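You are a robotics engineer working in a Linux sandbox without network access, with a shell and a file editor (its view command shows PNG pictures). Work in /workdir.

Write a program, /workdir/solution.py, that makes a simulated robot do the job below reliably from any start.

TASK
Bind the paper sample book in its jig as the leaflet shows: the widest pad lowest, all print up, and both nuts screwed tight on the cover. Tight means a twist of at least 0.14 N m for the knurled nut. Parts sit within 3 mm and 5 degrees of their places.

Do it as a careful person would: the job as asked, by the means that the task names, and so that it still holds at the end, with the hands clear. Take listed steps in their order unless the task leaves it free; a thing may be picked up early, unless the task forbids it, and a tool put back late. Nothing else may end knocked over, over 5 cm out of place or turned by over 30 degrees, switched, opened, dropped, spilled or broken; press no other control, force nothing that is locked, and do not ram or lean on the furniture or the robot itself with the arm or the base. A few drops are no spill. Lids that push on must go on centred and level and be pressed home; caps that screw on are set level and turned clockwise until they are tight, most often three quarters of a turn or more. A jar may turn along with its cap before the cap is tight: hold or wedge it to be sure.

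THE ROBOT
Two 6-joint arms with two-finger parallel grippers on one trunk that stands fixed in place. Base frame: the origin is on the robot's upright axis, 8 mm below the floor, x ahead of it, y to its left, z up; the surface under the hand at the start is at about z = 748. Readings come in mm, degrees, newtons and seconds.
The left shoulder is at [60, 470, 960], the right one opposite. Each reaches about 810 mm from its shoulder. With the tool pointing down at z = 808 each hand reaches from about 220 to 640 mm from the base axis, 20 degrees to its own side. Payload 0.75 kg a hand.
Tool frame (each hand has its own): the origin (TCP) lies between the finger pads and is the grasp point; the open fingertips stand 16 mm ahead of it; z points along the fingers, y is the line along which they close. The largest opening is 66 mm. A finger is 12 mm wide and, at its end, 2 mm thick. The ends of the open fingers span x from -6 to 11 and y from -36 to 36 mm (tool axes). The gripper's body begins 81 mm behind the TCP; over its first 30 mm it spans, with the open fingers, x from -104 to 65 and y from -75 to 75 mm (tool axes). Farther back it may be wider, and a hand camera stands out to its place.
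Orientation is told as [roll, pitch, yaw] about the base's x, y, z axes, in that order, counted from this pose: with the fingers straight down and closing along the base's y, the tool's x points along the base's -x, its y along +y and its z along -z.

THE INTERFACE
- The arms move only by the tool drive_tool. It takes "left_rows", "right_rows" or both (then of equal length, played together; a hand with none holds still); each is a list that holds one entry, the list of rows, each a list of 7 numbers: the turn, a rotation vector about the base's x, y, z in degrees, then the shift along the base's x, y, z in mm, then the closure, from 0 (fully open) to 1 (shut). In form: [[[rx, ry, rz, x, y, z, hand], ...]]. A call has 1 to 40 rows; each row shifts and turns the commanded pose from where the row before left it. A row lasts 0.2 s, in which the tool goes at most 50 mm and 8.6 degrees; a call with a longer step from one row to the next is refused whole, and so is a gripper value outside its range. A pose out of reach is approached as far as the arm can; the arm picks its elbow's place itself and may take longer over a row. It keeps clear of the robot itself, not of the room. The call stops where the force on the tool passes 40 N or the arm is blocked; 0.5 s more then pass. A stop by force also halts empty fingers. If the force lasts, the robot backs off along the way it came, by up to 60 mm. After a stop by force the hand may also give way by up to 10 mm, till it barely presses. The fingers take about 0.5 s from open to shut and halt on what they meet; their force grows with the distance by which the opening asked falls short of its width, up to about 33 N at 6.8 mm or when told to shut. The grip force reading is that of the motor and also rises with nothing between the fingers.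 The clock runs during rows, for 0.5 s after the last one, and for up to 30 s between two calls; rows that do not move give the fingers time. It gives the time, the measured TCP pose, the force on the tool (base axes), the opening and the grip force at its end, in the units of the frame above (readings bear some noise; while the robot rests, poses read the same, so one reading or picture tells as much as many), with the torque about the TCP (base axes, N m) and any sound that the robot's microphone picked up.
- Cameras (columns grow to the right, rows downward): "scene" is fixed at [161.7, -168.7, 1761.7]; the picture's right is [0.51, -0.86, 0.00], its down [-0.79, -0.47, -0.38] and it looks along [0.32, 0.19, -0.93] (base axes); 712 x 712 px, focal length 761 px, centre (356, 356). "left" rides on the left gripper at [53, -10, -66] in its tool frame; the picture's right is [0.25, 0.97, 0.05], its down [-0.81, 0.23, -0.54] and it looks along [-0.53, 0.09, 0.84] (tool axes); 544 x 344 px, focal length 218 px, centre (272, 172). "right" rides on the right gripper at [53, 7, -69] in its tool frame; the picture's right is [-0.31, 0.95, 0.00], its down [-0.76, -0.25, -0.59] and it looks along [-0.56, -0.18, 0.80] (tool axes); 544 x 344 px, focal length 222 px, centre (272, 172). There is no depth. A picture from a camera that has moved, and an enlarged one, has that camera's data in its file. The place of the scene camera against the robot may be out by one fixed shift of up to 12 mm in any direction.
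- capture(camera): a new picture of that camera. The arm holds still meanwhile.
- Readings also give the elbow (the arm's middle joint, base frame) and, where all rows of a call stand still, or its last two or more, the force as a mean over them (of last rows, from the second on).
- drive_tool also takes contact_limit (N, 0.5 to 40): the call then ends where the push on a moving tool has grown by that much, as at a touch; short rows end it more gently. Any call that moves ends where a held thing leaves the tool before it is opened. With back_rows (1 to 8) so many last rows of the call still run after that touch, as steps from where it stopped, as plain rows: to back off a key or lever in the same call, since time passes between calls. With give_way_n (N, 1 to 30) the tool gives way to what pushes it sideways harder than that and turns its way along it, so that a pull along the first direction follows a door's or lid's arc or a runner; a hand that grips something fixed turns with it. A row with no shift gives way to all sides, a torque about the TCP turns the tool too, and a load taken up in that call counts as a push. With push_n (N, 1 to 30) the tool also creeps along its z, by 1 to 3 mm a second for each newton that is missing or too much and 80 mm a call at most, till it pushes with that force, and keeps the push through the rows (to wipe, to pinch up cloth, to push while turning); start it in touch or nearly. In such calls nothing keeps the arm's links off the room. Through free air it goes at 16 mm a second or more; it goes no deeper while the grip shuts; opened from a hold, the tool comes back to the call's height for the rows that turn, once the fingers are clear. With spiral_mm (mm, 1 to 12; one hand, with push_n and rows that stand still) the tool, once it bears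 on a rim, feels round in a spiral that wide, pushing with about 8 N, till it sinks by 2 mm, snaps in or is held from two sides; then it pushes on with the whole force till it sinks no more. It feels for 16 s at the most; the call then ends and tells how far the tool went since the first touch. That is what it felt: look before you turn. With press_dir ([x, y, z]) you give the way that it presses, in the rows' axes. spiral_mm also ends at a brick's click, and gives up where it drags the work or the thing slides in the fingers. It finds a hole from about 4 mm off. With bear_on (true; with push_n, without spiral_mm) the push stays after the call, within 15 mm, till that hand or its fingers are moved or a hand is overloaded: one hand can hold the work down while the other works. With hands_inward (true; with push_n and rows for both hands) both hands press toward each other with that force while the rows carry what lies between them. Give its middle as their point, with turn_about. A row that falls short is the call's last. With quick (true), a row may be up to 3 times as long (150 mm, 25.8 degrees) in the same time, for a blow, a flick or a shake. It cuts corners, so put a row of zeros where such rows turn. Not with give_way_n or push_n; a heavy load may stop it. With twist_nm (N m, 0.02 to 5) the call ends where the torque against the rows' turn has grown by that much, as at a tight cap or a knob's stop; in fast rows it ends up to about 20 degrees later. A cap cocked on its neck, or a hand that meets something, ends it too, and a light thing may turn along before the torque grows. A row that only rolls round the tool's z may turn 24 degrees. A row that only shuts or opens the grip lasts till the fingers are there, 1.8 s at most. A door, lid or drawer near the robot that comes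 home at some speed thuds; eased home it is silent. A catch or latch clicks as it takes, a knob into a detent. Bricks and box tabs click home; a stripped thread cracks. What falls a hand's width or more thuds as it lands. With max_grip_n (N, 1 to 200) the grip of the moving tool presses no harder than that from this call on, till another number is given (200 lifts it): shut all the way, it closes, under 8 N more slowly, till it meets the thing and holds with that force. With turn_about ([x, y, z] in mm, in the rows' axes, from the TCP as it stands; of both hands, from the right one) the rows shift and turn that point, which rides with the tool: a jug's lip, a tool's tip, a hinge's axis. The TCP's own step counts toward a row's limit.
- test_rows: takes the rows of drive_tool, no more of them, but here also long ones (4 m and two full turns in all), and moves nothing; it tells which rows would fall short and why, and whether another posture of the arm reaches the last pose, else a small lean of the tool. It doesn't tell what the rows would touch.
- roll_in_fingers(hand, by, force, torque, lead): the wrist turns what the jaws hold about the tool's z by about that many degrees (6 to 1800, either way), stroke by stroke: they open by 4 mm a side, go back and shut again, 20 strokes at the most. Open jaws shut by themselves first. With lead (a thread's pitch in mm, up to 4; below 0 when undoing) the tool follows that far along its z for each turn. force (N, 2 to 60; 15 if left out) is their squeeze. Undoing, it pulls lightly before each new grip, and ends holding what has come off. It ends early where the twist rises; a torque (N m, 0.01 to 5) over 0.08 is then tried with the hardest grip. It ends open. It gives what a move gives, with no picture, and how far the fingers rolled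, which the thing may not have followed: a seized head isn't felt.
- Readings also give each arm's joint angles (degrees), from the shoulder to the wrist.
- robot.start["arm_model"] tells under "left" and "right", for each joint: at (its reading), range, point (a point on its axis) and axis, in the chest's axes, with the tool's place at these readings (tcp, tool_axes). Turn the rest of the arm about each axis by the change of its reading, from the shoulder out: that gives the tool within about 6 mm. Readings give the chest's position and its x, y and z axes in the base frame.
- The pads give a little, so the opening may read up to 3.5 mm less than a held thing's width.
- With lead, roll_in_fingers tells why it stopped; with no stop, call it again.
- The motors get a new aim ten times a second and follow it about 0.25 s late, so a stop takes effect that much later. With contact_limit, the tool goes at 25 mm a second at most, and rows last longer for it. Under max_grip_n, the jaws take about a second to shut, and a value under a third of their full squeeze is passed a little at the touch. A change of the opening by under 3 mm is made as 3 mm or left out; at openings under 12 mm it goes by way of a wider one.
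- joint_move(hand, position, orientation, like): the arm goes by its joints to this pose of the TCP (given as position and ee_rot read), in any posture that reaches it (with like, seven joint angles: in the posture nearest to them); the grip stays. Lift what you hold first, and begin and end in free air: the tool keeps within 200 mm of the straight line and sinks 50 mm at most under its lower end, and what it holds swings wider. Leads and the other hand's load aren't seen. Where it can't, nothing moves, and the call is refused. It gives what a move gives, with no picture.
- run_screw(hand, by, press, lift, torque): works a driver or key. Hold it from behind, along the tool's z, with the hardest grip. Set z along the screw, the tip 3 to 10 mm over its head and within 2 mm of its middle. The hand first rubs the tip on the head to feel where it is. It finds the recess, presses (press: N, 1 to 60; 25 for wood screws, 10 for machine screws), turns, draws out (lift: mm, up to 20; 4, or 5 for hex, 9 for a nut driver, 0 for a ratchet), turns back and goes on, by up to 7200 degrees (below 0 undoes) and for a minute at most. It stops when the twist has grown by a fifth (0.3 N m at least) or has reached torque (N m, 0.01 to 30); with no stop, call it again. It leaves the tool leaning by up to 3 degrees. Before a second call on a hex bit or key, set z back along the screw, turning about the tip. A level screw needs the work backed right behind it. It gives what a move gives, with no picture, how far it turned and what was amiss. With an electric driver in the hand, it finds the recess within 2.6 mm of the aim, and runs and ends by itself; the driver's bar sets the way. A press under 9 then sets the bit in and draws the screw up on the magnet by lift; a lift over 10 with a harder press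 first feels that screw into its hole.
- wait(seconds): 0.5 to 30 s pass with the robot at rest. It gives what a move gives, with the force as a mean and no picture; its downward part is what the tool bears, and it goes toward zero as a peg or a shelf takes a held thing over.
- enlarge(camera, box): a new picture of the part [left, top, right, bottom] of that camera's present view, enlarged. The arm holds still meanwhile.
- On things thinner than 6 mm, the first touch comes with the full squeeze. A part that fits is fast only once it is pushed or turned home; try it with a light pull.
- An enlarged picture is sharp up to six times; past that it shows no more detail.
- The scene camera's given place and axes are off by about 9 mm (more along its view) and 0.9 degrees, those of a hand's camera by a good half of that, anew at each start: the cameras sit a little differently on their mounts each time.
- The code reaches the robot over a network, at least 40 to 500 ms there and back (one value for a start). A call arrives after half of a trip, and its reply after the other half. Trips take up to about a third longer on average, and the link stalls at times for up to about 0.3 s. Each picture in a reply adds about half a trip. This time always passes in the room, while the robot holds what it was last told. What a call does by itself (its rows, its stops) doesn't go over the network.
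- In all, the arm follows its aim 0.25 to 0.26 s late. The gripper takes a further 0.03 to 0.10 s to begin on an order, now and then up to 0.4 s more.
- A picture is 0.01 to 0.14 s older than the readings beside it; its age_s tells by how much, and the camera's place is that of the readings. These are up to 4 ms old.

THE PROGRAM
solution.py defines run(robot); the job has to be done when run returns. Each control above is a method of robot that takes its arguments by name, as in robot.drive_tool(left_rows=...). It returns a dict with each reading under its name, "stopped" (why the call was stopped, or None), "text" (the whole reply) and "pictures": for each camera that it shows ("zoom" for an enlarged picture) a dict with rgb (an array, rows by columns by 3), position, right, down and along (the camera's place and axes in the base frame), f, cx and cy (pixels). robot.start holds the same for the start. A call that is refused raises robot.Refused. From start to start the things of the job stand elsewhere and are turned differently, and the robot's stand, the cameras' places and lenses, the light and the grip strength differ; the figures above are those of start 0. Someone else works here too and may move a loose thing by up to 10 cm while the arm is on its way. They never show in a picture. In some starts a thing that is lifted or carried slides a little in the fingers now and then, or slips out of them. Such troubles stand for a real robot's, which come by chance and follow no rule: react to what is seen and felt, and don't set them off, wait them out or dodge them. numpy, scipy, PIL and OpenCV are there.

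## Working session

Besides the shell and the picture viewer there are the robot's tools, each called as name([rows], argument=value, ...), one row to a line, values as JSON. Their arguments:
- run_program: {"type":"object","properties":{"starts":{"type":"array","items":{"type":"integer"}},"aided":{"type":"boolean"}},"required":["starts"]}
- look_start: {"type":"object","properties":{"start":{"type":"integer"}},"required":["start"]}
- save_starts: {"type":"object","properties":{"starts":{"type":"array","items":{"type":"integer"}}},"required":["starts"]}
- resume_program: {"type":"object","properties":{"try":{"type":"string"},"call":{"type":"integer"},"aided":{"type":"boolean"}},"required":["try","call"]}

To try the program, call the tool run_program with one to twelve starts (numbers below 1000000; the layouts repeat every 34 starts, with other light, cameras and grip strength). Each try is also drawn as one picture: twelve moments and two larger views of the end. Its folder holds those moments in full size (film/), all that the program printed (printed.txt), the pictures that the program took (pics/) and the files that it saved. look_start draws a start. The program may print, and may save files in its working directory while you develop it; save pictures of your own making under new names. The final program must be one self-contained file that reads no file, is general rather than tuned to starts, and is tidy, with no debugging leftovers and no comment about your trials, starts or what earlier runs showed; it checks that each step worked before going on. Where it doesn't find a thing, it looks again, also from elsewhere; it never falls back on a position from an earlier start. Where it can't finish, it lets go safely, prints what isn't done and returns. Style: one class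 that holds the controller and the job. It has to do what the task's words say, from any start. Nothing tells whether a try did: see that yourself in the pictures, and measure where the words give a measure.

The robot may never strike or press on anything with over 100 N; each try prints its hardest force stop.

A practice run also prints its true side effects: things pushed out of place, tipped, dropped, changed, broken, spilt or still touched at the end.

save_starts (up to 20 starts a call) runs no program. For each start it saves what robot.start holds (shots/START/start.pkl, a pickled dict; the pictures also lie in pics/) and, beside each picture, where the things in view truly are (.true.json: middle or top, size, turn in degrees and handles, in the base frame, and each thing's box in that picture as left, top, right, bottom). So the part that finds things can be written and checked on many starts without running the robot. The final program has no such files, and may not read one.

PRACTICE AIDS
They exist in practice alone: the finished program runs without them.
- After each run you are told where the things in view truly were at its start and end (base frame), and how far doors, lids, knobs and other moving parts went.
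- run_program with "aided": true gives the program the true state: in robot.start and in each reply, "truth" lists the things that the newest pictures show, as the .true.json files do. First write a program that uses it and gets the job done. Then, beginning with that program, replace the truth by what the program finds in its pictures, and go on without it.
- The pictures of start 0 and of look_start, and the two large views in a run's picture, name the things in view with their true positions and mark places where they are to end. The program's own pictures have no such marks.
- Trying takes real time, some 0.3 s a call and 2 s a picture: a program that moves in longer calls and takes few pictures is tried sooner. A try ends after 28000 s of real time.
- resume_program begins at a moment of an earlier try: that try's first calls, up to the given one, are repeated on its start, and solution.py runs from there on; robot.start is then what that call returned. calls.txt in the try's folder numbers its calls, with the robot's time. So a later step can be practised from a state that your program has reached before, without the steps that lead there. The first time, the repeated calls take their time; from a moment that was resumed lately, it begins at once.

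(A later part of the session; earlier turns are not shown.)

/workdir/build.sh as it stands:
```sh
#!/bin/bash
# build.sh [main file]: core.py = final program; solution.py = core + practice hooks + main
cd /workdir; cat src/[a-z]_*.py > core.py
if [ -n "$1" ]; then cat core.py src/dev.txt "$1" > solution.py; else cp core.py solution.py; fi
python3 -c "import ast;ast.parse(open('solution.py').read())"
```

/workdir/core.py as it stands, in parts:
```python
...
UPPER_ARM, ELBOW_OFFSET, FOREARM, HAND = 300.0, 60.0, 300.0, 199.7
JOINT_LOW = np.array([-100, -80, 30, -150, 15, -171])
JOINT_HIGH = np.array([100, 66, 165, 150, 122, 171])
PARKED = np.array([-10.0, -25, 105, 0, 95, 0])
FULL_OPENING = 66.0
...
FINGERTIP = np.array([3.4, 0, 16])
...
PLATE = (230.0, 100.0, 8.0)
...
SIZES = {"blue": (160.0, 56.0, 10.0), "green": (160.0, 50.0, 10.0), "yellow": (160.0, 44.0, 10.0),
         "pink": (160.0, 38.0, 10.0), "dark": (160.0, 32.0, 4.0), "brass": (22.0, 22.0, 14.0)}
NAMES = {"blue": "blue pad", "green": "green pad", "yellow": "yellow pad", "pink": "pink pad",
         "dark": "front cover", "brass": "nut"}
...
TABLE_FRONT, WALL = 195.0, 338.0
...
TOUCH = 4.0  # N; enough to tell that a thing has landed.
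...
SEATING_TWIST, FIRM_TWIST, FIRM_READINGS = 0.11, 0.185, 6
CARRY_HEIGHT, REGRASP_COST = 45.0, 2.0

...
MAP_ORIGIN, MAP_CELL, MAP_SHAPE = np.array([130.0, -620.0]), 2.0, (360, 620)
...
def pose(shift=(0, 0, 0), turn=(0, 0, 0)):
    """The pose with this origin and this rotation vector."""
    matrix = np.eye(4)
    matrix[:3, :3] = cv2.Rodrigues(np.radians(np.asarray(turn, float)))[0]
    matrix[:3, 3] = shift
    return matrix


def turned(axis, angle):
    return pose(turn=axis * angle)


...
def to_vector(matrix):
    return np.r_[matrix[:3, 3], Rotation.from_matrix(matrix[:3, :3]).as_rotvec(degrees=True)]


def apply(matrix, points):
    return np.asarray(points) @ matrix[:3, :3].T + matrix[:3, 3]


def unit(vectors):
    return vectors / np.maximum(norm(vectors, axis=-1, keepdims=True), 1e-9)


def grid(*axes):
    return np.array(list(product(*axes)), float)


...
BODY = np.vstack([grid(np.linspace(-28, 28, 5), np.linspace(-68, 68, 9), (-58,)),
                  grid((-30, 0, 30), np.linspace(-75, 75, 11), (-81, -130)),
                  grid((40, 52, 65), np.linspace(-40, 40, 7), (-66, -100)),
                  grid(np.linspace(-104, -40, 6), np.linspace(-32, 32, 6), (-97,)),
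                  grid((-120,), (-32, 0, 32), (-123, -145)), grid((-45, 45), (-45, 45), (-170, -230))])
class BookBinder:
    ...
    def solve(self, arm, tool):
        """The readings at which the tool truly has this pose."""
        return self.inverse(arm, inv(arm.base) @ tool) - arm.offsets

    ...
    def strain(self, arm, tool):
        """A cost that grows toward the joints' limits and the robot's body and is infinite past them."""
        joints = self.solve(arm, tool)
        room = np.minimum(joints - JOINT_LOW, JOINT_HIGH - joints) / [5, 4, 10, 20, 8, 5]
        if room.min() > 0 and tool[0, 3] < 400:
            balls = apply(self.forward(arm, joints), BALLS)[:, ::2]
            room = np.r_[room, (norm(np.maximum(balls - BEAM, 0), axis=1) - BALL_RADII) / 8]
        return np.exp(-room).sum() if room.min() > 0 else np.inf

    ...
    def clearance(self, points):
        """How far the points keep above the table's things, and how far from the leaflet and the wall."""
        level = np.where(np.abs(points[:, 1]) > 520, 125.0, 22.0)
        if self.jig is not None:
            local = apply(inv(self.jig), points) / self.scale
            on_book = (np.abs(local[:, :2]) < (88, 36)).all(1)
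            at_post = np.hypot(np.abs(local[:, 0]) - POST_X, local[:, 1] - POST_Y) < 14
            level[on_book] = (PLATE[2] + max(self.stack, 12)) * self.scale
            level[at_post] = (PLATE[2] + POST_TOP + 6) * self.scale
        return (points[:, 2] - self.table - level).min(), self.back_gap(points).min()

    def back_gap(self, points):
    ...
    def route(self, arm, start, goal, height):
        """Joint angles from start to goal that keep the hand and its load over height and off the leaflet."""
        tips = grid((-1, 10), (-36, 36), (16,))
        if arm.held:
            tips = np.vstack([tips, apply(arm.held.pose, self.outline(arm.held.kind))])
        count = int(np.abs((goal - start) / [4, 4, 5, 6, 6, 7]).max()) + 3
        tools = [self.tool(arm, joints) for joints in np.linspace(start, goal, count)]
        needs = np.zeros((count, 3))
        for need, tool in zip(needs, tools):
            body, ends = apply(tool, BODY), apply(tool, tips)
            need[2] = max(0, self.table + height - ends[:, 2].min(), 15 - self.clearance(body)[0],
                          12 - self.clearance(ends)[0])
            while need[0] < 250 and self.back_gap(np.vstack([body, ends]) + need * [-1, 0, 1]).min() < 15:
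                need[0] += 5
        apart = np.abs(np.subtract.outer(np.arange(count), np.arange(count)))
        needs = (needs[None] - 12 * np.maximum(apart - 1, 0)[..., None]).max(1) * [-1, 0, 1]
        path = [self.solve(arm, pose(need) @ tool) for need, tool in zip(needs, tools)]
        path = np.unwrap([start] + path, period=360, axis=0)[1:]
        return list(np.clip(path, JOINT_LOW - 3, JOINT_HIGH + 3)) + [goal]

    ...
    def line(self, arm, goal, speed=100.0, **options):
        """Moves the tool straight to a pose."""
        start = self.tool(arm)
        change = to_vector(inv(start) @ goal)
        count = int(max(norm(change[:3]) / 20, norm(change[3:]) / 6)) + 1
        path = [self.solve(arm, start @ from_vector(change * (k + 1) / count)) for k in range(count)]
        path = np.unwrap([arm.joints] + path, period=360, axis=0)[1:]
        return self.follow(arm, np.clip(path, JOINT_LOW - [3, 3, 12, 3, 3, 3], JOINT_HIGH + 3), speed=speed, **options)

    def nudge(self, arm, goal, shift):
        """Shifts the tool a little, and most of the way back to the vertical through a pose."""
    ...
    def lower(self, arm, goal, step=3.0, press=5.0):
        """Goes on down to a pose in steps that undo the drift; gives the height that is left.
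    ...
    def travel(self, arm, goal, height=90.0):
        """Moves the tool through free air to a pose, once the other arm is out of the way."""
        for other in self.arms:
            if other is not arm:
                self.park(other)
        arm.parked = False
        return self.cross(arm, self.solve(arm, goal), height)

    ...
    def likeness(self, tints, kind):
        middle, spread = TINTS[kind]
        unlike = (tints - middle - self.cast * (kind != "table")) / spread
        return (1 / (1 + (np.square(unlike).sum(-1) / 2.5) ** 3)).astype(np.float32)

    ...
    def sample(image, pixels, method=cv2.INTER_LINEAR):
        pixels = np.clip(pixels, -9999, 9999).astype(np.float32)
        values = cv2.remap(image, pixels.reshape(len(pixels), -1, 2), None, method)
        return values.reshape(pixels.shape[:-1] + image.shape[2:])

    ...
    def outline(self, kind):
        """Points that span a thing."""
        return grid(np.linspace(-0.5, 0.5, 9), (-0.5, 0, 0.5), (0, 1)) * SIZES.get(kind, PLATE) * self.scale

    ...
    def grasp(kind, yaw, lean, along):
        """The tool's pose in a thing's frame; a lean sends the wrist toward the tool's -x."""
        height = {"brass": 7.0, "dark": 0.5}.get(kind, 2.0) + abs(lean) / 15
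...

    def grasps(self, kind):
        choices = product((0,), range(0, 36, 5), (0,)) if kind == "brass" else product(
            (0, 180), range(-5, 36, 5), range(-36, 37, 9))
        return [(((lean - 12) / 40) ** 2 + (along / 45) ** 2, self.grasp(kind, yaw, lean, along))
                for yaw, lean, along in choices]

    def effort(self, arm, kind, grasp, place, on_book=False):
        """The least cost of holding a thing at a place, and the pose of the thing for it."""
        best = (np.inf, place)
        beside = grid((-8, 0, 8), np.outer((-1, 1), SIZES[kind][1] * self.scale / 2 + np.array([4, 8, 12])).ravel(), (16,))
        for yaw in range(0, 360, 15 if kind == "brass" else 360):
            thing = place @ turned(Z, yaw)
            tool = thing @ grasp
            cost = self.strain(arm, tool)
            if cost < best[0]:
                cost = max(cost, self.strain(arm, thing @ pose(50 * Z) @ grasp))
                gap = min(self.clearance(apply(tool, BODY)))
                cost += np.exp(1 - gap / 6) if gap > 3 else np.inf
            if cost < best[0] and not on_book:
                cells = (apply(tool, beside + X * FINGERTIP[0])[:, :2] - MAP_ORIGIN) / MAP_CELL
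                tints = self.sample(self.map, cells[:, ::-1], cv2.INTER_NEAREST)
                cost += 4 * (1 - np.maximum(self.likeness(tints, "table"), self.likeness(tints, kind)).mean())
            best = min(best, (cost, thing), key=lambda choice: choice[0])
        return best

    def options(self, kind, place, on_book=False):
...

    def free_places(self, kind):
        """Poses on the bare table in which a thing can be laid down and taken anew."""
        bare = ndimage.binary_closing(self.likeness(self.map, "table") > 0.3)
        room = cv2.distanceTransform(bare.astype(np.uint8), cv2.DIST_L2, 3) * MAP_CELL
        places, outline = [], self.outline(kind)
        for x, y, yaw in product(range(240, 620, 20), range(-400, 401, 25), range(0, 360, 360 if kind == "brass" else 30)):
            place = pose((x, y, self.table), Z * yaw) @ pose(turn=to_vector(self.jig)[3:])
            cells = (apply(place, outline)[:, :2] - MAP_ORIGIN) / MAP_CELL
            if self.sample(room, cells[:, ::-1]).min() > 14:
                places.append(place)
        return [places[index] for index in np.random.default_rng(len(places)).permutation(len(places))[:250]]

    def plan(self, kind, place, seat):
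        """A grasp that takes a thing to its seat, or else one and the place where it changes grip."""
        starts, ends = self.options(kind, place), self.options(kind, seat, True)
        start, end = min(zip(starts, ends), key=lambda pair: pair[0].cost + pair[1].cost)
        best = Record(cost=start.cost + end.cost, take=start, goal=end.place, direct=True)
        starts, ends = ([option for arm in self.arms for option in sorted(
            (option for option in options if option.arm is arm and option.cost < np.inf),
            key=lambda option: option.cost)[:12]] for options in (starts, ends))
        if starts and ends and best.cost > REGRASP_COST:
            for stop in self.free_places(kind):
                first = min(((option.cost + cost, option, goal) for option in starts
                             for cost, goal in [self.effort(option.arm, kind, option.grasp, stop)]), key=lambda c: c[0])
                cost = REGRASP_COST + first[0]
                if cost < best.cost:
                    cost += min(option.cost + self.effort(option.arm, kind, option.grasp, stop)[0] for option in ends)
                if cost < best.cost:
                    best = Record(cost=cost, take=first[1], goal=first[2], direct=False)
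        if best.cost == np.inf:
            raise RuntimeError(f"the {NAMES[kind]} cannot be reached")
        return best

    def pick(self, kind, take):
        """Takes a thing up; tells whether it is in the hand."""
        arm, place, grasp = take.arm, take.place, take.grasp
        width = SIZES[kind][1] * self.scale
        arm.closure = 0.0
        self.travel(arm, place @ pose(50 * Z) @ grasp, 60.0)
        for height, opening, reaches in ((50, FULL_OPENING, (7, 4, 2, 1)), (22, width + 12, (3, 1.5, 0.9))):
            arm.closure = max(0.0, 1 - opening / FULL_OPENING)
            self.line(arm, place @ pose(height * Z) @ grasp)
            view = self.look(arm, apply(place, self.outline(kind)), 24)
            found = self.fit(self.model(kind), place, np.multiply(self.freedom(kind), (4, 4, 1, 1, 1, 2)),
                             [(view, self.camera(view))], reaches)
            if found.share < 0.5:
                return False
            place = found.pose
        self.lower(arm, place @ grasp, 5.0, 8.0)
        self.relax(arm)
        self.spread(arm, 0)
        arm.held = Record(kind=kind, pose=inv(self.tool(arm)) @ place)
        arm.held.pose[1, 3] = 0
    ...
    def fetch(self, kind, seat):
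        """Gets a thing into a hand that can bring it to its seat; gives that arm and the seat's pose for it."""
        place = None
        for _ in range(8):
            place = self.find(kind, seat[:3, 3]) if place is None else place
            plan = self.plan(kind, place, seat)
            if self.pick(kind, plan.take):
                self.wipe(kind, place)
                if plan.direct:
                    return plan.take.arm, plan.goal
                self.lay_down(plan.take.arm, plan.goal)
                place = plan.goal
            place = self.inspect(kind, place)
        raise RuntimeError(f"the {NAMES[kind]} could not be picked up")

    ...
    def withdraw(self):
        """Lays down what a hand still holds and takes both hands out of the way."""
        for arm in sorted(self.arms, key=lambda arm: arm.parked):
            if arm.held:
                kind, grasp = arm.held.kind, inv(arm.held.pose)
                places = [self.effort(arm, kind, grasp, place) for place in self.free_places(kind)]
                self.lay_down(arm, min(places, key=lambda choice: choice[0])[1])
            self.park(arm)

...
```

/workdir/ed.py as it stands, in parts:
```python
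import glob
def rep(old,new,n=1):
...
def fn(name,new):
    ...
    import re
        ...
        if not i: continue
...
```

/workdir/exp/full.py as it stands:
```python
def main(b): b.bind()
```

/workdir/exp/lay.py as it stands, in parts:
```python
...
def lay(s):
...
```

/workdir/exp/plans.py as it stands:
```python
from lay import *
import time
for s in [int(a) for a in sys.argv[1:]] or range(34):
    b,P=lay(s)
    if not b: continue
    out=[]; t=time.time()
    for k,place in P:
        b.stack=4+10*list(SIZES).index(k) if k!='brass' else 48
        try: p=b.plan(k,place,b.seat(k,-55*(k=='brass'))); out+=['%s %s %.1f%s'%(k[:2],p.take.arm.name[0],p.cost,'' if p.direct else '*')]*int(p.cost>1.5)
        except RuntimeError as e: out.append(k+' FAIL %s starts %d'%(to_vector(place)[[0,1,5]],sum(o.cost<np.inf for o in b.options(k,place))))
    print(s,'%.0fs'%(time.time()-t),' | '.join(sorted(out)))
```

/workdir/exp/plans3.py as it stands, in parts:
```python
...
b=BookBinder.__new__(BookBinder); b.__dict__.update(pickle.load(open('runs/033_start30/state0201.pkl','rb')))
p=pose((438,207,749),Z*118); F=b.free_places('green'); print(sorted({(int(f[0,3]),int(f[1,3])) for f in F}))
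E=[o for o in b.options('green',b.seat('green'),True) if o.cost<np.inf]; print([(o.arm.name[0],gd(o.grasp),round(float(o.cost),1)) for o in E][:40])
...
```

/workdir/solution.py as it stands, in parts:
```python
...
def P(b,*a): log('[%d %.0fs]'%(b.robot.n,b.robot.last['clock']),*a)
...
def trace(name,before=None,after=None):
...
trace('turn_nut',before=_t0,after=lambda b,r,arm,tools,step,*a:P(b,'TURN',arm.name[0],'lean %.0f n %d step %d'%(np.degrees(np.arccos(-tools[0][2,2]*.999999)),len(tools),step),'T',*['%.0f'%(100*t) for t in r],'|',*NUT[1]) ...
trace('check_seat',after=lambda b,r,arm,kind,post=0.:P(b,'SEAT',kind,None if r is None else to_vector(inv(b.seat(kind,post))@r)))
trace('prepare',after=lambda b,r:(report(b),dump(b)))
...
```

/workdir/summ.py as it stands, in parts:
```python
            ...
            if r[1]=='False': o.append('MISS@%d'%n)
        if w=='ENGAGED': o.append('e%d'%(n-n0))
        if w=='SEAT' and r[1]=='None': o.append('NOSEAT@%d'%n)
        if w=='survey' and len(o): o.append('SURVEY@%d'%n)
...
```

View /workdir/pics/a.png

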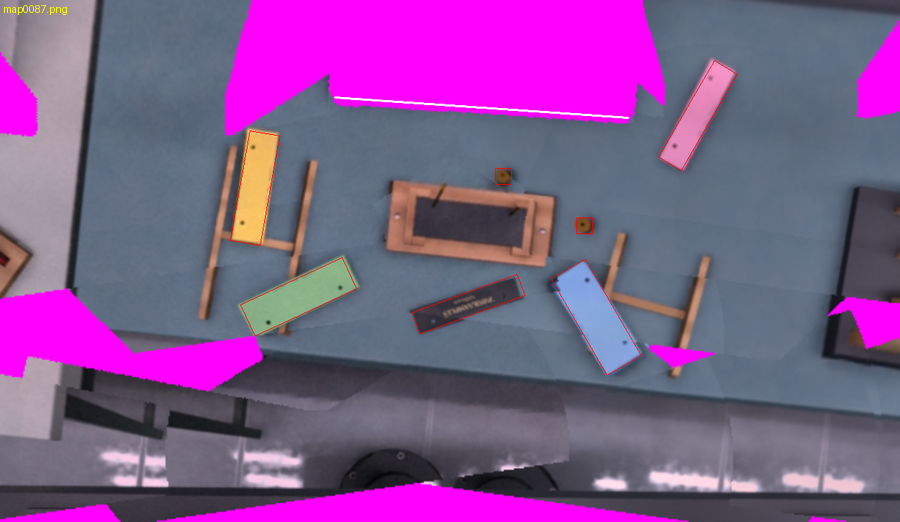

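```bash
cd /workdir && cat > /tmp/e.py <<'E'
import sys; sys.path.insert(0,'/workdir')
from ed import *
rep('''JOINT_LOW = np.array([-100, -80, 30, -150, 15, -171])
JOINT_HIGH = np.array([100, 66, 165, 150, 122, 171])
''','''JOINT_LOW = np.array([-103, -83, 18, -153, 12, -174])
JOINT_HIGH = np.array([103, 69.5, 168, 153, 125, 174])
JOINT_MARGIN = np.array([3, 1.5, 12, 3, 3, 3])
''')
rep("room = np.minimum(joints - JOINT_LOW, JOINT_HIGH - joints) / [5, 4, 10, 20, 8, 5]","room = (np.minimum(joints - JOINT_LOW, JOINT_HIGH - joints) - JOINT_MARGIN) / [5, 5, 10, 20, 8, 5]")
rep("np.clip(path, JOINT_LOW - 3, JOINT_HIGH + 3)","np.clip(path, JOINT_LOW + JOINT_MARGIN - 3, JOINT_HIGH)")
rep("np.clip(path, JOINT_LOW - [3, 3, 12, 3, 3, 3], JOINT_HIGH + 3)","np.clip(path, JOINT_LOW, JOINT_HIGH)")
rep('''            on_book = (np.abs(local[:, :2]) < (88, 36)).all(1)
''','''            on_book = (np.abs(local[:, :2]) < (86, 34)).all(1)
''')
rep('''            level[on_book] = (PLATE[2] + max(self.stack, 12)) * self.scale
''','''            level[on_book] = (PLATE[2] + np.minimum(max(self.stack, 12), 70 + 1.6 * local[on_book, 1])) * self.scale
''')
fn('grasps','''
    def grasps(self, kind):
        """The ways to hold a thing, each with its own cost."""
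        choices = product((0,), np.arange(-40, 41, 2.5), (0,)) if kind == "brass" else product(
            (0, 180), range(-35, 41, 5), range(-63, 64, 9))
        return [(((lean - 12) / 40) ** 2 + (along / 45) ** 2, self.grasp(kind, yaw, lean, along))
                for yaw, lean, along in choices]

    def stance(self, arm, tool):
        """The cost of coming down to a pose of the tool."""
        cost = self.strain(arm, tool)
        gap = min(self.clearance(apply(tool, BODY))) if cost < np.inf else 0
        return max(cost, self.strain(arm, pose(50 * Z) @ tool)) + np.exp(1 - gap / 6) if gap > 2 else np.inf

    def bareness(self, points, kind):
        """How bare of other things than this kind the table is at these points."""
        tints = self.sample(self.map, ((points[..., :2] - MAP_ORIGIN) / MAP_CELL)[..., ::-1], cv2.INTER_NEAREST)
        return np.maximum(self.likeness(tints, "table"), self.likeness(tints, kind) * (kind != "brass"))
''')
fn('effort','''
    def effort(self, arm, kind, grasp, place, on_book=False):
        """The least cost of holding a thing at a place, and the pose of the thing for it."""
        best, half = (np.inf, place), SIZES[kind][1] * self.scale / 2
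        for yaw in range(0, 360, 15 if kind == "brass" else 360):
            thing = place @ turned(Z, yaw)
            cost = self.stance(arm, thing @ grasp)
            if cost < best[0] and not on_book:
                beside = grid((-8, 0, 8), np.outer((-1, 1), half + np.array([4, 8, 12])).ravel(), (0,)) + FINGERTIP
                cost += 4 * (1 - self.bareness(apply(thing @ grasp, beside), kind).mean())
            best = min(best, (cost, thing), key=lambda choice: choice[0])
        return best
''')
fn('free_places','''
    def free_places(self, kind):
        """Costs and poses at which a thing can be laid down and taken anew, the barest first."""
        places, chance = [], np.random.default_rng(0)
        spans = (np.linspace(-half, half, 15) for half in np.array(SIZES[kind][:2]) * self.scale / 2 + 12)
        footprint, facing = grid(*spans, (0,)), to_vector(self.jig)[5]
        for x, y, yaw in product(range(240, 660, 20), range(-400, 401, 25), range(0, 360, 360 if kind == "brass" else 30)):
            place = pose((x, y, self.table), Z * (facing + yaw))
            points = apply(place, footprint)
            local = apply(inv(self.jig), points)[:, :2]
            if (np.abs(local) < np.array(PLATE[:2]) * self.scale / 2).all(1).any() or local[:, 1].min() < -TABLE_FRONT - 10:
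                continue
            covered = np.mean(self.bareness(points, kind) < 0.3)
            if covered < (0.02 if kind == "brass" else 0.4) and self.back_gap(points).min() > 0:
                places.append((12 * covered + chance.random() / 2, place))
        return sorted(places, key=lambda choice: choice[0])
''')
fn('plan','''
    def plan(self, kind, place, seat):
        """A grasp that takes a thing to its seat, or else one and the place where it changes grip."""
        starts, ends = self.options(kind, place), self.options(kind, seat, True)
        start, end = min(zip(starts, ends), key=lambda pair: pair[0].cost + pair[1].cost)
        best = Record(cost=start.cost + end.cost, take=start, goal=end.place, direct=True)
        starts, ends = ([option for arm in self.arms for option in sorted(
            (option for option in options if option.arm is arm and option.cost < np.inf),
            key=lambda option: option.cost)[:20:3 if kind == "brass" else 1]] for options in (starts, ends))
        least = REGRASP_COST + sum(min((option.cost for option in options), default=np.inf) for options in (starts, ends))
        for own, stop in self.free_places(kind) if least < best.cost else ():
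            if least + own + 0.2 > best.cost:
                break
            cost, start, goal = min(((option.cost + cost, option, goal) for option in starts
                                     for cost, goal in [self.effort(option.arm, kind, option.grasp, stop)]),
                                    key=lambda choice: choice[0])
            cost += REGRASP_COST + own
            if cost < best.cost:
                cost += min(option.cost + self.effort(option.arm, kind, option.grasp, stop)[0] for option in ends)
            if cost < best.cost:
                best = Record(cost=cost, take=start, goal=goal, direct=False)
        return best

    def draw_nearer(self, kind, place):
        """Hooks the shut fingers behind a thing that lies too far out, near one end, and draws it in."""
        choices, half = [], np.array(SIZES[kind][:2]) * self.scale / 2
        for arm, end in product(self.arms, (-1, 1)):
            out = unit((place[:3, 3] - arm.shoulder) * (1, 1, 0))
            pull, after = pose(-DRAW * out), pose(-DRAW * out) @ place
            hook = place[:3, 3] + out * (half[1] + 9)
            if kind != "brass":
                side = np.sign(out @ place[:3, 1])
                pull, pivot = pose(-DRAW * side * place[:3, 1] * (1, 1, 0)), pose(-X * end * half[0] / 2)
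                hook = apply(place, (end * (half[0] - 20), side * (half[1] + 9), 0))
                after = place @ pivot @ turned(Z, -20 * side * end) @ inv(pivot)
            own = (min(5, *(option.cost for option in self.options(kind, after)))
                   + 6 * (1 - self.bareness(apply(after, self.outline(kind)), kind).mean()))
            for yaw, lean in product(range(0, 360, 15), range(-40, 41, 5)):
                tool = pose(hook) @ self.grasp(kind, yaw, lean, 0)
                choices.append((own + (lean / 40) ** 2 + self.stance(arm, tool) + self.stance(arm, pull @ tool), arm, tool, pull))
        cost, arm, tool, pull = min(choices, key=lambda choice: choice[0])
        if cost == np.inf:
            raise RuntimeError(f"the {NAMES[kind]} cannot be reached")
        arm.closure = 1.0
        self.travel(arm, pose(45 * Z) @ tool, 60.0)
        self.line(arm, pose(22 * Z) @ tool)
        self.lower(arm, tool, 5.0, TOUCH)
        for step in range(9):
            goal = pose(pull[:3, 3] * step / 9) @ tool
            self.nudge(arm, goal, pull[:3, 3] / 9 + Z * np.clip((goal - self.tool(arm))[2, 3] / 2, -1, 1))
        self.line(arm, pose(45 * Z - pull[:3, 3] / 9) @ self.tool(arm))
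''')
rep('''            if self.pick(kind, plan.take):
''','''            if plan.cost > 8:
                self.draw_nearer(kind, place)
            elif self.pick(kind, plan.take):
''')
rep("CARRY_HEIGHT, REGRASP_COST = 45.0, 2.0","CARRY_HEIGHT, DRAW, REGRASP_COST = 45.0, 45.0, 2.0")
rep('''                places = [self.effort(arm, kind, grasp, place) for place in self.free_places(kind)]
''','''                places = [self.effort(arm, kind, grasp, place) for _, place in self.free_places(kind)[:250]]
''')
rep("trace('check_seat'","trace('draw_nearer',after=lambda b,r,kind,place:P(b,'DRAWN',kind))\ntrace('check_seat'")
E
python3 /tmp/e.py; ./build.sh exp/full.py; sed -i "s/except RuntimeError as e: out.append/except ZeroDivisionError as e: out.append/; s/int(p.cost>1.5)/int(p.cost>3)/" exp/plans.py; (PYTHONPATH=$PYTHONPATH:exp python3 exp/plans.py $(seq 0 16) > /tmp/a.txt & PYTHONPATH=$PYTHONPATH:exp python3 exp/plans.py $(seq 17 33) > /tmp/b.txt; wait; cat /tmp/a.txt /tmp/b.txt | tr '\n' ';')
```

```text
0 2s ye l 3.6;1 2s ;2 6s bl r 3.3*;3 3s ;4 3s ;5 4s da l 3.1;6 2s ;7 7s ;9 2s bl l inf;10 3s ;11 2s br r 4.6;12 5s ;13 4s ;14 10s da r 3.7*;15 3s pi l inf;16 2s ;17 2s ;18 3s ;19 3s ;20 5s ;21 3s br r 3.5;22 3s ;23 3s ;24 9s ;25 2s ;26 3s br r 4.8;27 2s gr l inf;28 2s br l 3.2 | br r 3.8;29 2s ye l inf;30 8s br r 3.6 | pi r 3.7*;31 4s ;32 3s ;33 5s bl r 3.2*;
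```

```bash
cd /workdir && cat > /tmp/e.py <<'E'
import sys; sys.path.insert(0,'/workdir')
from ed import *
rep('''        least = REGRASP_COST + sum(''','''        if not ends:
            raise RuntimeError(f"no hand can bring the {NAMES[kind]} to the posts")
        least = REGRASP_COST + sum(''')
rep('''            own = (min(5, *(option.cost for option in self.options(kind, after)))
                   + 6 * (1 - self.bareness(apply(after, self.outline(kind)), kind).mean()))
''','''            covered = 1 - self.bareness(apply(after, self.outline(kind)), kind).mean()
            own = min(5, *(option.cost for option in self.options(kind, after))) + 6 * covered if covered < 0.6 else np.inf
''')
E
python3 /tmp/e.py; ./build.sh exp/full.py; cat > exp/plans4.py <<'E'
from lay import *
import time
for s,kk in ((9,'blue'),(15,'pink'),(27,'green'),(29,'yellow')):
    b,P=lay(s); p=dict(P)[kk]; b.stack=4+10*list(SIZES).index(kk); t=time.time()
    def trav(arm,goal,h): print(s,arm.name,apply(goal,FINGERTIP),goal[:3,2]*100,goal[:3,0]*100,b.solve(arm,pose(-45*Z)@goal),b.stance(arm,pose(-45*Z)@goal),time.time()-t); raise KeyError
    b.travel=trav
    try: b.draw_nearer(kk,p)
    except KeyError: pass
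E
PYTHONPATH=$PYTHONPATH:exp python3 exp/plans4.py; sed -i "s/        if w=='SEAT' and/        if w=='DRAWN': o.append('DRAWN@%d'%n)\n        if w=='SLID': o.append('s%d'%(n-n0))\n        if w=='POST' and r[0]=='None': o.append('np')\n        if w=='SEAT' and/; s/o.append('e%d'%(n-n0))/o.append('e%d'%(n-n0)+('' if r[0]=='True' else 'LOST')); n0=n/" summ.py
```

```text
9 right [ 671.6 -232.8  784.7] [ 29.9  29.9 -90.6] [64.1 64.1 42.3] [ 17.4  62.1  50.1  15.7  46.4 143.7] 0.5383982098223221 0.6425623893737793
15 right [616. -84. 796.] [ 48.3  12.9 -86.6] [83.7 22.4 50. ] [  38.5   62.7   48.5  -17.3   42.2 -146.4] 0.5781516745233293 0.599625825881958
27 left [682.3 225.1 785.5] [ 50.   -0.  -86.6] [86.6  0.  50. ] [  25.6   62.    52.   -19.6   40.1 -142.3] 0.49071272424756845 0.610440731048584
29 left [628.6 202.2 808.3] [ 29.6 -17.1 -94. ] [-81.4  47.  -34.2] [24.6 55.3 57.1  2.5 47.7 -6.7] 0.16541698090427678 0.8343827724456787
```

run_program(starts=[9,15,27,29,28,30,31,0,14,2,4,1], aided=true)

```text
start 9: the program ran to its end; ended at 2576 s after 1648 calls; force stops 0; side effects: none; picture: runs/037_start9/film.png
truly, at the start (base frame, mm): sample pad middle [676.0, -300.0, 741.0], turned 126.0 degrees; sample pad middle [542.0, 193.0, 750.0], turned -111.0 degrees; sample pad middle [322.0, 82.0, 741.0], turned 79.0 degrees; sample pad middle [407.0, -144.0, 753.0], turned 82.0 degrees; front cover middle [477.0, 368.0, 749.0], turned 47.0 degrees; knurled nut middle [540.0, -82.0, 742.0], turned 132.0 degrees; knurled nut middle [343.0, -125.0, 742.0], turned -158.0 degrees; back board middle [455.0, 34.0, 770.0], turned -87.0 degrees; paper rest middle [421.0, -214.0, 742.0], turned -72.0 degrees; paper rest middle [460.0, 313.0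, 741.0], turned -122.0 degrees; leaflet middle [708.0, 47.0, 869.0], turned -87.0 degrees
truly, at the end (base frame, mm): sample pad middle [455.0, 35.0, 752.0], turned -87.0 degrees; sample pad middle [458.0, 35.0, 762.0], turned -88.0 degrees; sample pad middle [461.0, 35.0, 771.0], turned -88.0 degrees; sample pad middle [463.0, 36.0, 781.0], turned -88.0 degrees; front cover middle [466.0, 36.0, 788.0], turned -88.0 degrees; knurled nut middle [473.0, -17.0, 796.0], turned -144.0 degrees; knurled nut middle [469.0, 89.0, 796.0], turned -71.0 degrees; dinosaur skull middle [396.0, -587.0, 764.0], turned -85.0 degrees; neck frill middle [457.0, -619.0, 780.0], turned -85.0 degrees; small leg frame middle [515.0, -614.0, 794.0], turned -85.0 degrees; horn piece middle [404.0, -683.0, 769.0], turned -85.0 degrees; large leg frame middle [573.0, -609.0, 800.0], turned -85.0 degrees; leg holder middle [486.0, -616.0, 743.0], turned -85.0 degrees
The book is bound and both nuts are tight.

start 15: the program ran to its end; ended at 100 s after 52 calls; force stops 0; side effects: none; picture: runs/037_start15/film.png
truly, at the start (base frame, mm): sample pad middle [378.0, 60.0, 752.0], turned -79.0 degrees; sample pad middle [418.0, 396.0, 764.0], turned 49.0 degrees; sample pad middle [376.0, 227.0, 759.0], turned -10.0 degrees; sample pad middle [585.0, -26.0, 752.0], turned 93.0 degrees; front cover middle [563.0, 320.0, 758.0], turned 121.0 degrees; knurled nut middle [612.0, -200.0, 754.0], turned 48.0 degrees; knurled nut middle [580.0, -263.0, 754.0], turned 3.0 degrees; paper rest middle [440.0, -220.0, 754.0], turned -138.0 degrees; back board middle [489.0, 77.0, 783.0], turned -89.0 degrees; paper rest middle [440.0, 337.0, 753.0], turned -80.0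 degrees
truly, at the end (base frame, mm): sample pad middle [378.0, 60.0, 752.0], turned -79.0 degrees; sample pad middle [418.0, 396.0, 764.0], turned 49.0 degrees; sample pad middle [376.0, 227.0, 759.0], turned -10.0 degrees; sample pad middle [585.0, -26.0, 752.0], turned 93.0 degrees; front cover middle [563.0, 320.0, 758.0], turned 121.0 degrees; knurled nut middle [612.0, -200.0, 754.0], turned 48.0 degrees; knurled nut middle [580.0, -263.0, 754.0], turned 3.0 degrees; horn piece middle [415.0, -588.0, 782.0], turned -108.0 degrees; dinosaur skull middle [446.0, -493.0, 777.0], turned -108.0 degrees; neck frill middle [491.0, -548.0, 793.0], turned -108.0 degrees; small leg frame middle [548.0, -567.0, 808.0], turned -108.0 degrees; paper rest middle [440.0, 337.0, 753.0], turned -80.0 degrees; leg holder middle [520.0, -557.0, 755.0], turned -108.0 degrees; large leg frame middle [605.0, -585.0, 813.0], turned -108.0 degrees
Stopped: the jig was not found. Not done: finding the jig and the leaflet, adding the blue pad, adding the green pad, adding the yellow pad, adding the pink pad, adding the front cover, fastening the left nut, fastening the right nut.

start 27: the program ran to its end; ended at 1913 s after 996 calls; force stops 0; side effects: none; picture: runs/037_start27/film.png
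truly, at the start (base frame, mm): sample pad middle [333.0, -390.0, 754.0], turned 161.0 degrees; sample pad middle [632.0, 185.0, 741.0], turned -111.0 degrees; sample pad middle [517.0, -211.0, 741.0], turned -92.0 degrees; sample pad middle [496.0, -417.0, 741.0], turned -99.0 degrees; front cover middle [391.0, 226.0, 744.0], turned 137.0 degrees; knurled nut middle [299.0, -97.0, 742.0], turned -37.0 degrees; knurled nut middle [533.0, -81.0, 742.0], turned 162.0 degrees; paper rest middle [336.0, -336.0, 742.0], turned 81.0 degrees; paper rest middle [414.0, 110.0, 742.0], turned -94.0 degrees; back board middle [428.0, -84.0, 770.0], turned -95.0 degrees; large leg frame middle [458.0, -646.0, 804.0], turned -45.0 degrees; leaflet middle [676.0, -129.0, 864.0], turned -96.0 degrees; small leg frame middle [414.0, -690.0, 799.0], turned -45.0 degrees
truly, at the end (base frame, mm): 
The book is bound and both nuts are tight.

start 29: the program ran to its end; ended at 1918 s after 1134 calls; force stops 0; side effects: none; picture: runs/037_start29/film.png
truly, at the start (base frame, mm): sample pad middle [478.0, -275.0, 764.0], turned -66.0 degrees; sample pad middle [377.0, 312.0, 764.0], turned -103.0 degrees; sample pad middle [578.0, 159.0, 765.0], turned -112.0 degrees; sample pad middle [341.0, -63.0, 752.0], turned -12.0 degrees; front cover middle [482.0, 224.0, 762.0], turned -89.0 degrees; knurled nut middle [581.0, -171.0, 754.0], turned 19.0 degrees; knurled nut middle [525.0, -157.0, 754.0], turned 58.0 degrees; paper rest middle [417.0, -245.0, 753.0], turned -98.0 degrees; back board middle [492.0, -7.0, 783.0], turned -93.0 degrees; paper rest middle [473.0, 246.0, 754.0], turned -100.0 degrees
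truly, at the end (base frame, mm): sample pad middle [492.0, -8.0, 764.0], turned -93.0 degrees; sample pad middle [495.0, -7.0, 774.0], turned -93.0 degrees; sample pad middle [498.0, -7.0, 784.0], turned -93.0 degrees; sample pad middle [501.0, -8.0, 794.0], turned -93.0 degrees; front cover middle [504.0, -8.0, 801.0], turned -93.0 degrees; knurled nut middle [506.0, -63.0, 810.0], turned -84.0 degrees; knurled nut middle [512.0, 46.0, 810.0], turned -172.0 degrees; horn piece middle [332.0, -588.0, 782.0], turned -141.0 degrees; neck frill middle [417.0, -596.0, 793.0], turned -141.0 degrees; dinosaur skull middle [409.0, -526.0, 777.0], turned -141.0 degrees; small leg frame middle [454.0, -642.0, 807.0], turned -141.0 degrees; large leg frame middle [491.0, -688.0, 813.0], turned -141.0 degrees; leg holder middle [435.0, -619.0, 755.0], turned -141.0 degrees
The book is bound and both nuts are tight.

start 28: the program ran to its end; ended at 2094 s after 1138 calls; force stops 0; side effects: none; picture: runs/037_start28/film.png
truly, at the start (base frame, mm): sample pad middle [385.0, -240.0, 758.0], turned 124.0 degrees; sample pad middle [348.0, -34.0, 746.0], turned -75.0 degrees; sample pad middle [318.0, 158.0, 756.0], turned -87.0 degrees; sample pad middle [584.0, -380.0, 746.0], turned -89.0 degrees; front cover middle [491.0, 221.0, 756.0], turned -38.0 degrees; knurled nut middle [714.0, -249.0, 748.0], turned 166.0 degrees; knurled nut middle [575.0, 2.0, 748.0], turned 125.0 degrees; paper rest middle [444.0, 247.0, 748.0], turned -88.0 degrees; back board middle [469.0, 15.0, 776.0], turned -89.0 degrees; paper rest middle [431.0, -234.0, 747.0], turned -87.0 degrees; leaflet middle [723.0, 22.0, 879.0], turned -90.0 degrees
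truly, at the end (base frame, mm): sample pad middle [469.0, 15.0, 758.0], turned -90.0 degrees; sample pad middle [472.0, 15.0, 767.0], turned -90.0 degrees; sample pad middle [475.0, 15.0, 777.0], turned -90.0 degrees; sample pad middle [477.0, 16.0, 787.0], turned -90.0 degrees; front cover middle [480.0, 16.0, 793.0], turned -90.0 degrees; knurled nut middle [486.0, -38.0, 802.0], turned 5.0 degrees; knurled nut middle [485.0, 68.0, 802.0], turned -105.0 degrees; dinosaur skull middle [405.0, -602.0, 773.0], turned -124.0 degrees; rocket fin middle [257.0, 668.0, 768.0], turned -64.0 degrees; rocket fin middle [301.0, 689.0, 768.0], turned -64.0 degrees; horn piece middle [346.0, -691.0, 778.0], turned -124.0 degrees; neck frill middle [436.0, -672.0, 791.0], turned -124.0 degrees; rocket fin middle [345.0, 710.0, 768.0], turned -64.0 degrees; small leg frame middle [490.0, -707.0, 806.0], turned -124.0 degrees; fin holder middle [323.0, 699.0, 747.0], turned -64.0 degrees; rocket fin middle [389.0, 731.0, 768.0], turned -64.0 degrees
The book is bound and both nuts are tight.

start 30: the program ran to its end; ended at 1868 s after 1175 calls; force stops 0; side effects: none; picture: runs/037_start30/film.png
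truly, at the start (base frame, mm): sample pad middle [408.0, -199.0, 757.0], turned -147.0 degrees; sample pad middle [438.0, 207.0, 754.0], turned 118.0 degrees; sample pad middle [589.0, 273.0, 747.0], turned -8.0 degrees; sample pad middle [694.0, -337.0, 745.0], turned -27.0 degrees; front cover middle [430.0, -21.0, 742.0], turned 108.0 degrees; knurled nut middle [605.0, -70.0, 746.0], turned 167.0 degrees; knurled nut middle [540.0, -182.0, 746.0], turned -30.0 degrees; paper rest middle [431.0, -272.0, 746.0], turned -105.0 degrees; back board middle [542.0, -24.0, 774.0], turned -96.0 degrees; paper rest middle [515.0, 268.0, 745.0], turned -100.0 degrees
truly, at the end (base frame, mm): sample pad middle [542.0, -24.0, 756.0], turned -96.0 degrees; sample pad middle [546.0, -24.0, 766.0], turned -96.0 degrees; sample pad middle [549.0, -24.0, 775.0], turned -96.0 degrees; sample pad middle [551.0, -25.0, 785.0], turned -95.0 degrees; front cover middle [554.0, -25.0, 792.0], turned -95.0 degrees; knurled nut middle [564.0, 27.0, 800.0], turned 23.0 degrees; knurled nut middle [554.0, -78.0, 802.0], turned -14.0 degrees; dinosaur skull middle [380.0, -587.0, 770.0], turned -99.0 degrees; neck frill middle [434.0, -635.0, 787.0], turned -99.0 degrees; small leg frame middle [495.0, -645.0, 802.0], turned -99.0 degrees; horn piece middle [363.0, -688.0, 775.0], turned -99.0 degrees; large leg frame middle [555.0, -655.0, 807.0], turned -99.0 degrees; leg holder middle [464.0, -640.0, 748.0], turned -99.0 degrees
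Stopped: a nut is no longer in its place. Not done: fastening the right nut.

start 31: the program ran to its end; ended at 1809 s after 1118 calls; force stops 0; side effects: none; picture: runs/037_start31/film.png
truly, at the start (base frame, mm): sample pad middle [662.0, -430.0, 748.0], turned 34.0 degrees; sample pad middle [298.0, 213.0, 759.0], turned 93.0 degrees; sample pad middle [550.0, 114.0, 757.0], turned 98.0 degrees; sample pad middle [429.0, -281.0, 758.0], turned -168.0 degrees; front cover middle [432.0, 238.0, 756.0], turned 117.0 degrees; knurled nut middle [348.0, -116.0, 750.0], turned -39.0 degrees; knurled nut middle [534.0, -94.0, 750.0], turned -143.0 degrees; paper rest middle [408.0, 163.0, 749.0], turned -86.0 degrees; back board middle [431.0, -88.0, 779.0], turned -93.0 degrees; paper rest middle [407.0, -351.0, 749.0], turned -84.0 degrees; leaflet middle [685.0, -101.0, 878.0], turned -93.0 degrees
truly, at the end (base frame, mm): sample pad middle [431.0, -87.0, 760.0], turned -93.0 degrees; sample pad middle [434.0, -88.0, 770.0], turned -93.0 degrees; sample pad middle [437.0, -88.0, 779.0], turned -93.0 degrees; sample pad middle [440.0, -88.0, 789.0], turned -93.0 degrees; front cover middle [443.0, -88.0, 796.0], turned -93.0 degrees; knurled nut middle [445.0, -143.0, 805.0], turned -21.0 degrees; large leg frame middle [452.0, -671.0, 808.0], turned -46.0 degrees; small leg frame middle [410.0, -712.0, 802.0], turned -46.0 degrees; paper rest middle [407.0, -351.0, 749.0], turned -84.0 degrees; neck frill middle [368.0, -754.0, 788.0], turned -46.0 degrees; dinosaur skull middle [300.0, -768.0, 772.0], turned -46.0 degrees; leg holder middle [389.0, -733.0, 751.0], turned -46.0 degrees
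The book is bound and both nuts are tight.

start 0: the program ran to its end; ended at 1959 s after 997 calls; force stops 0; side effects: none; picture: runs/037_start0/film.png
truly, at the start (base frame, mm): sample pad middle [497.0, -214.0, 753.0], turned 90.0 degrees; sample pad middle [338.0, 320.0, 764.0], turned 91.0 degrees; sample pad middle [687.0, 237.0, 753.0], turned -22.0 degrees; sample pad middle [299.0, -234.0, 761.0], turned 44.0 degrees; front cover middle [323.0, 0.0, 750.0], turned -59.0 degrees; knurled nut middle [586.0, -353.0, 755.0], turned 63.0 degrees; knurled nut middle [524.0, -75.0, 755.0], turned 2.0 degrees; paper rest middle [352.0, -262.0, 754.0], turned -96.0 degrees; back board middle [440.0, -24.0, 782.0], turned -96.0 degrees; paper rest middle [453.0, 254.0, 754.0], turned -87.0 degrees; leaflet middle [693.0, -48.0, 890.0], turned -96.0 degrees
truly, at the end (base frame, mm): sample pad middle [440.0, -24.0, 764.0], turned -96.0 degrees; sample pad middle [443.0, -24.0, 773.0], turned -96.0 degrees; sample pad middle [446.0, -24.0, 782.0], turned -96.0 degrees; sample pad middle [449.0, -24.0, 792.0], turned -96.0 degrees; front cover middle [451.0, -24.0, 798.0], turned -96.0 degrees; knurled nut middle [451.0, -76.0, 807.0], turned 108.0 degrees; knurled nut middle [462.0, 26.0, 807.0], turned 31.0 degrees; small leg frame middle [410.0, -647.0, 812.0], turned -68.0 degrees; large leg frame middle [469.0, -623.0, 818.0], turned -68.0 degrees; neck frill middle [351.0, -672.0, 797.0], turned -68.0 degrees; rocket fin middle [428.0, 577.0, 778.0], turned -135.0 degrees; dinosaur skull middle [277.0, -659.0, 779.0], turned -68.0 degrees; fin holder middle [371.0, 634.0, 755.0], turned -135.0 degrees; leg holder middle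 [380.0, -660.0, 757.0], turned -68.0 degrees; horn piece middle [317.0, -757.0, 785.0], turned -68.0 degrees; paper rest middle [352.0, -261.0, 754.0], turned -96.0 degrees
The book is bound and both nuts are tight.

start 14: the program ran to its end; ended at 1641 s after 929 calls; force stops 0; side effects: none; picture: runs/037_start14/film.png
truly, at the start (base frame, mm): sample pad middle [417.0, -177.0, 747.0], turned -138.0 degrees; sample pad middle [343.0, 295.0, 748.0], turned -31.0 degrees; sample pad middle [520.0, 397.0, 748.0], turned -134.0 degrees; sample pad middle [403.0, -43.0, 741.0], turned 13.0 degrees; front cover middle [561.0, 12.0, 733.0], turned 80.0 degrees; knurled nut middle [642.0, -197.0, 738.0], turned 154.0 degrees; knurled nut middle [593.0, -121.0, 738.0], turned 1.0 degrees; horn piece middle [551.0, -671.0, 766.0], turned -51.0 degrees; dinosaur skull middle [487.0, -593.0, 761.0], turned -51.0 degrees; neck frill middle [558.0, -585.0, 778.0], turned -51.0 degrees; small leg frame middle [605.0, -546.0, 793.0], turned -51.0 degrees; paper rest middle [436.0, 344.0, 737.0], turned -97.0 degrees; leg holder middle [582.0, -565.0, 740.0], turned -51.0 degrees; back board middle [473.0, 84.0, 766.0], turned -84.0 degrees; large leg frame middle [652.0, -508.0, 798.0], turned -51.0 degrees; leaflet middle [722.0, 119.0, 871.0], turned -83.0 degrees
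truly, at the end (base frame, mm): sample pad middle [481.0, 63.0, 751.0], turned -78.0 degrees; sample pad middle [484.0, 64.0, 760.0], turned -79.0 degrees; sample pad middle [486.0, 65.0, 770.0], turned -79.0 degrees; sample pad middle [489.0, 66.0, 779.0], turned -78.0 degrees; front cover middle [492.0, 67.0, 786.0], turned -78.0 degrees; knurled nut middle [503.0, 29.0, 796.0], turned -161.0 degrees; knurled nut middle [486.0, 119.0, 792.0], turned 56.0 degrees; dinosaur skull middle [487.0, -593.0, 761.0], turned -51.0 degrees; rocket fin middle [265.0, 724.0, 758.0], turned -84.0 degrees; rocket fin middle [312.0, 730.0, 758.0], turned -84.0 degrees; fin holder middle [241.0, 722.0, 737.0], turned -84.0 degrees; paper rest middle [437.0, 344.0, 737.0], turned -97.0 degrees; neck frill middle [558.0, -585.0, 778.0], turned -51.0 degrees; small leg frame middle [605.0, -546.0, 793.0], turned -51.0 degrees
Stopped: a nut is no longer in its place. Not done: fastening the right nut.

start 2: the program ran to its end; ended at 937 s after 604 calls; force stops 0; side effects: none; picture: runs/037_start2/film.png
truly, at the start (base frame, mm): sample pad middle [537.0, -62.0, 748.0], turned 91.0 degrees; sample pad middle [348.0, 102.0, 752.0], turned -2.0 degrees; sample pad middle [521.0, 130.0, 760.0], turned 136.0 degrees; sample pad middle [537.0, -332.0, 748.0], turned 10.0 degrees; front cover middle [400.0, 305.0, 745.0], turned 143.0 degrees; knurled nut middle [286.0, -11.0, 750.0], turned 45.0 degrees; knurled nut middle [346.0, -421.0, 750.0], turned -142.0 degrees; back board middle [438.0, -33.0, 778.0], turned -95.0 degrees; paper rest middle [351.0, -271.0, 749.0], turned -95.0 degrees; paper rest middle [468.0, 249.0, 749.0], turned 57.0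 degrees
truly, at the end (base frame, mm): sample pad middle [438.0, -29.0, 762.0], turned -95.0 degrees; sample pad middle [441.0, -29.0, 772.0], turned -95.0 degrees; sample pad middle [443.0, -30.0, 782.0], turned -95.0 degrees; sample pad middle [446.0, -31.0, 791.0], turned -95.0 degrees; front cover middle [449.0, -31.0, 798.0], turned -95.0 degrees; knurled nut middle [459.0, 22.0, 812.0], turned -73.0 degrees; knurled nut middle [346.0, -421.0, 750.0], turned -142.0 degrees; rocket fin middle [303.0, 635.0, 772.0], turned -85.0 degrees; rocket fin middle [251.0, 630.0, 772.0], turned -85.0 degrees; rocket fin middle [355.0, 640.0, 772.0], turned -85.0 degrees; rocket fin middle [200.0, 626.0, 772.0], turned -85.0 degrees; fin holder middle [277.0, 633.0, 749.0], turned -85.0 degrees; dinosaur skull middle [296.0, -680.0, 773.0], turned -109.0 degrees; neck frill middle [341.0, -736.0, 789.0], turned -109.0 degrees; small leg frame middle [398.0, -755.0, 804.0], turned -109.0 degrees; large leg frame middle [455.0, -775.0, 809.0], turned -109.0 degrees
Stopped: a nut is no longer in its place. Not done: fastening the left nut, fastening the right nut.

start 4: the program ran to its end; ended at 1828 s after 940 calls; force stops 0; side effects: none; picture: runs/037_start4/film.png
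truly, at the start (base frame, mm): sample pad middle [506.0, -236.0, 737.0], turned -80.0 degrees; sample pad middle [259.0, 258.0, 749.0], turned -89.0 degrees; sample pad middle [518.0, 303.0, 745.0], turned -87.0 degrees; sample pad middle [302.0, -180.0, 737.0], turned -19.0 degrees; front cover middle [390.0, 260.0, 746.0], turned 98.0 degrees; knurled nut middle [249.0, 47.0, 739.0], turned -15.0 degrees; knurled nut middle [289.0, -19.0, 739.0], turned -79.0 degrees; paper rest middle [385.0, 260.0, 738.0], turned -82.0 degrees; back board middle [409.0, -25.0, 766.0], turned -88.0 degrees; paper rest middle [346.0, -313.0, 738.0], turned -69.0 degrees; leaflet middle [662.0, -14.0, 872.0], turned -88.0 degrees
truly, at the end (base frame, mm): sample pad middle [409.0, -25.0, 748.0], turned -88.0 degrees; sample pad middle [411.0, -24.0, 757.0], turned -88.0 degrees; sample pad middle [414.0, -25.0, 767.0], turned -88.0 degrees; sample pad middle [417.0, -24.0, 776.0], turned -88.0 degrees; front cover middle [419.0, -24.0, 782.0], turned -88.0 degrees; knurled nut middle [426.0, -75.0, 791.0], turned -76.0 degrees; knurled nut middle [423.0, 27.0, 791.0], turned -58.0 degrees; small leg frame middle [400.0, -675.0, 792.0], turned -87.0 degrees; neck frill middle [341.0, -678.0, 778.0], turned -87.0 degrees; dinosaur skull middle [280.0, -645.0, 762.0], turned -87.0 degrees; large leg frame middle [458.0, -671.0, 797.0], turned -87.0 degrees; leg holder middle [370.0, -677.0, 740.0], turned -87.0 degrees; fin holder middle [237.0, 674.0, 739.0], turned -98.0 degrees; horn piece middle [286.0, -743.0, 766.0], turned -87.0 degrees; paper rest middle [346.0, -313.0, 738.0], turned -69.0 degrees
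The book is bound and both nuts are tight.

start 1: the program ran to its end; ended at 1163 s after 800 calls; force stops 0; side effects: none; picture: runs/037_start1/film.png
truly, at the start (base frame, mm): sample pad middle [332.0, -96.0, 740.0], turned 32.0 degrees; sample pad middle [327.0, 98.0, 748.0], turned 97.0 degrees; sample pad middle [545.0, 198.0, 753.0], turned 77.0 degrees; sample pad middle [519.0, -370.0, 740.0], turned 107.0 degrees; front cover middle [598.0, 215.0, 737.0], turned -91.0 degrees; knurled nut middle [520.0, -120.0, 742.0], turned 36.0 degrees; knurled nut middle [599.0, -284.0, 742.0], turned 79.0 degrees; back board middle [458.0, -42.0, 769.0], turned -92.0 degrees; paper rest middle [447.0, 204.0, 742.0], turned -92.0 degrees; paper rest middle [383.0, -284.0, 741.0], turned -92.0 degrees
truly, at the end (base frame, mm): front cover middle [578.0, 154.0, 745.0], turned -82.0 degrees; rocket fin middle [298.0, 593.0, 765.0], turned -71.0 degrees; rocket fin middle [348.0, 610.0, 765.0], turned -71.0 degrees; rocket fin middle [397.0, 627.0, 765.0], turned -71.0 degrees; small leg frame middle [383.0, -733.0, 793.0], turned -93.0 degrees; fin holder middle [373.0, 619.0, 742.0], turned -71.0 degrees; dinosaur skull middle [272.0, -692.0, 763.0], turned -93.0 degrees; neck frill middle [327.0, -730.0, 779.0], turned -93.0 degrees; large leg frame middle [440.0, -736.0, 798.0], turned -93.0 degrees; leg holder middle [355.0, -731.0, 743.0], turned -93.0 degrees; horn piece middle [268.0, -786.0, 768.0], turned -93.0 degrees; paper rest middle [383.0, -284.0, 741.0], turned -92.0 degrees
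Stopped: the nut was not found. Not done: fastening the left nut, fastening the right nut.
```

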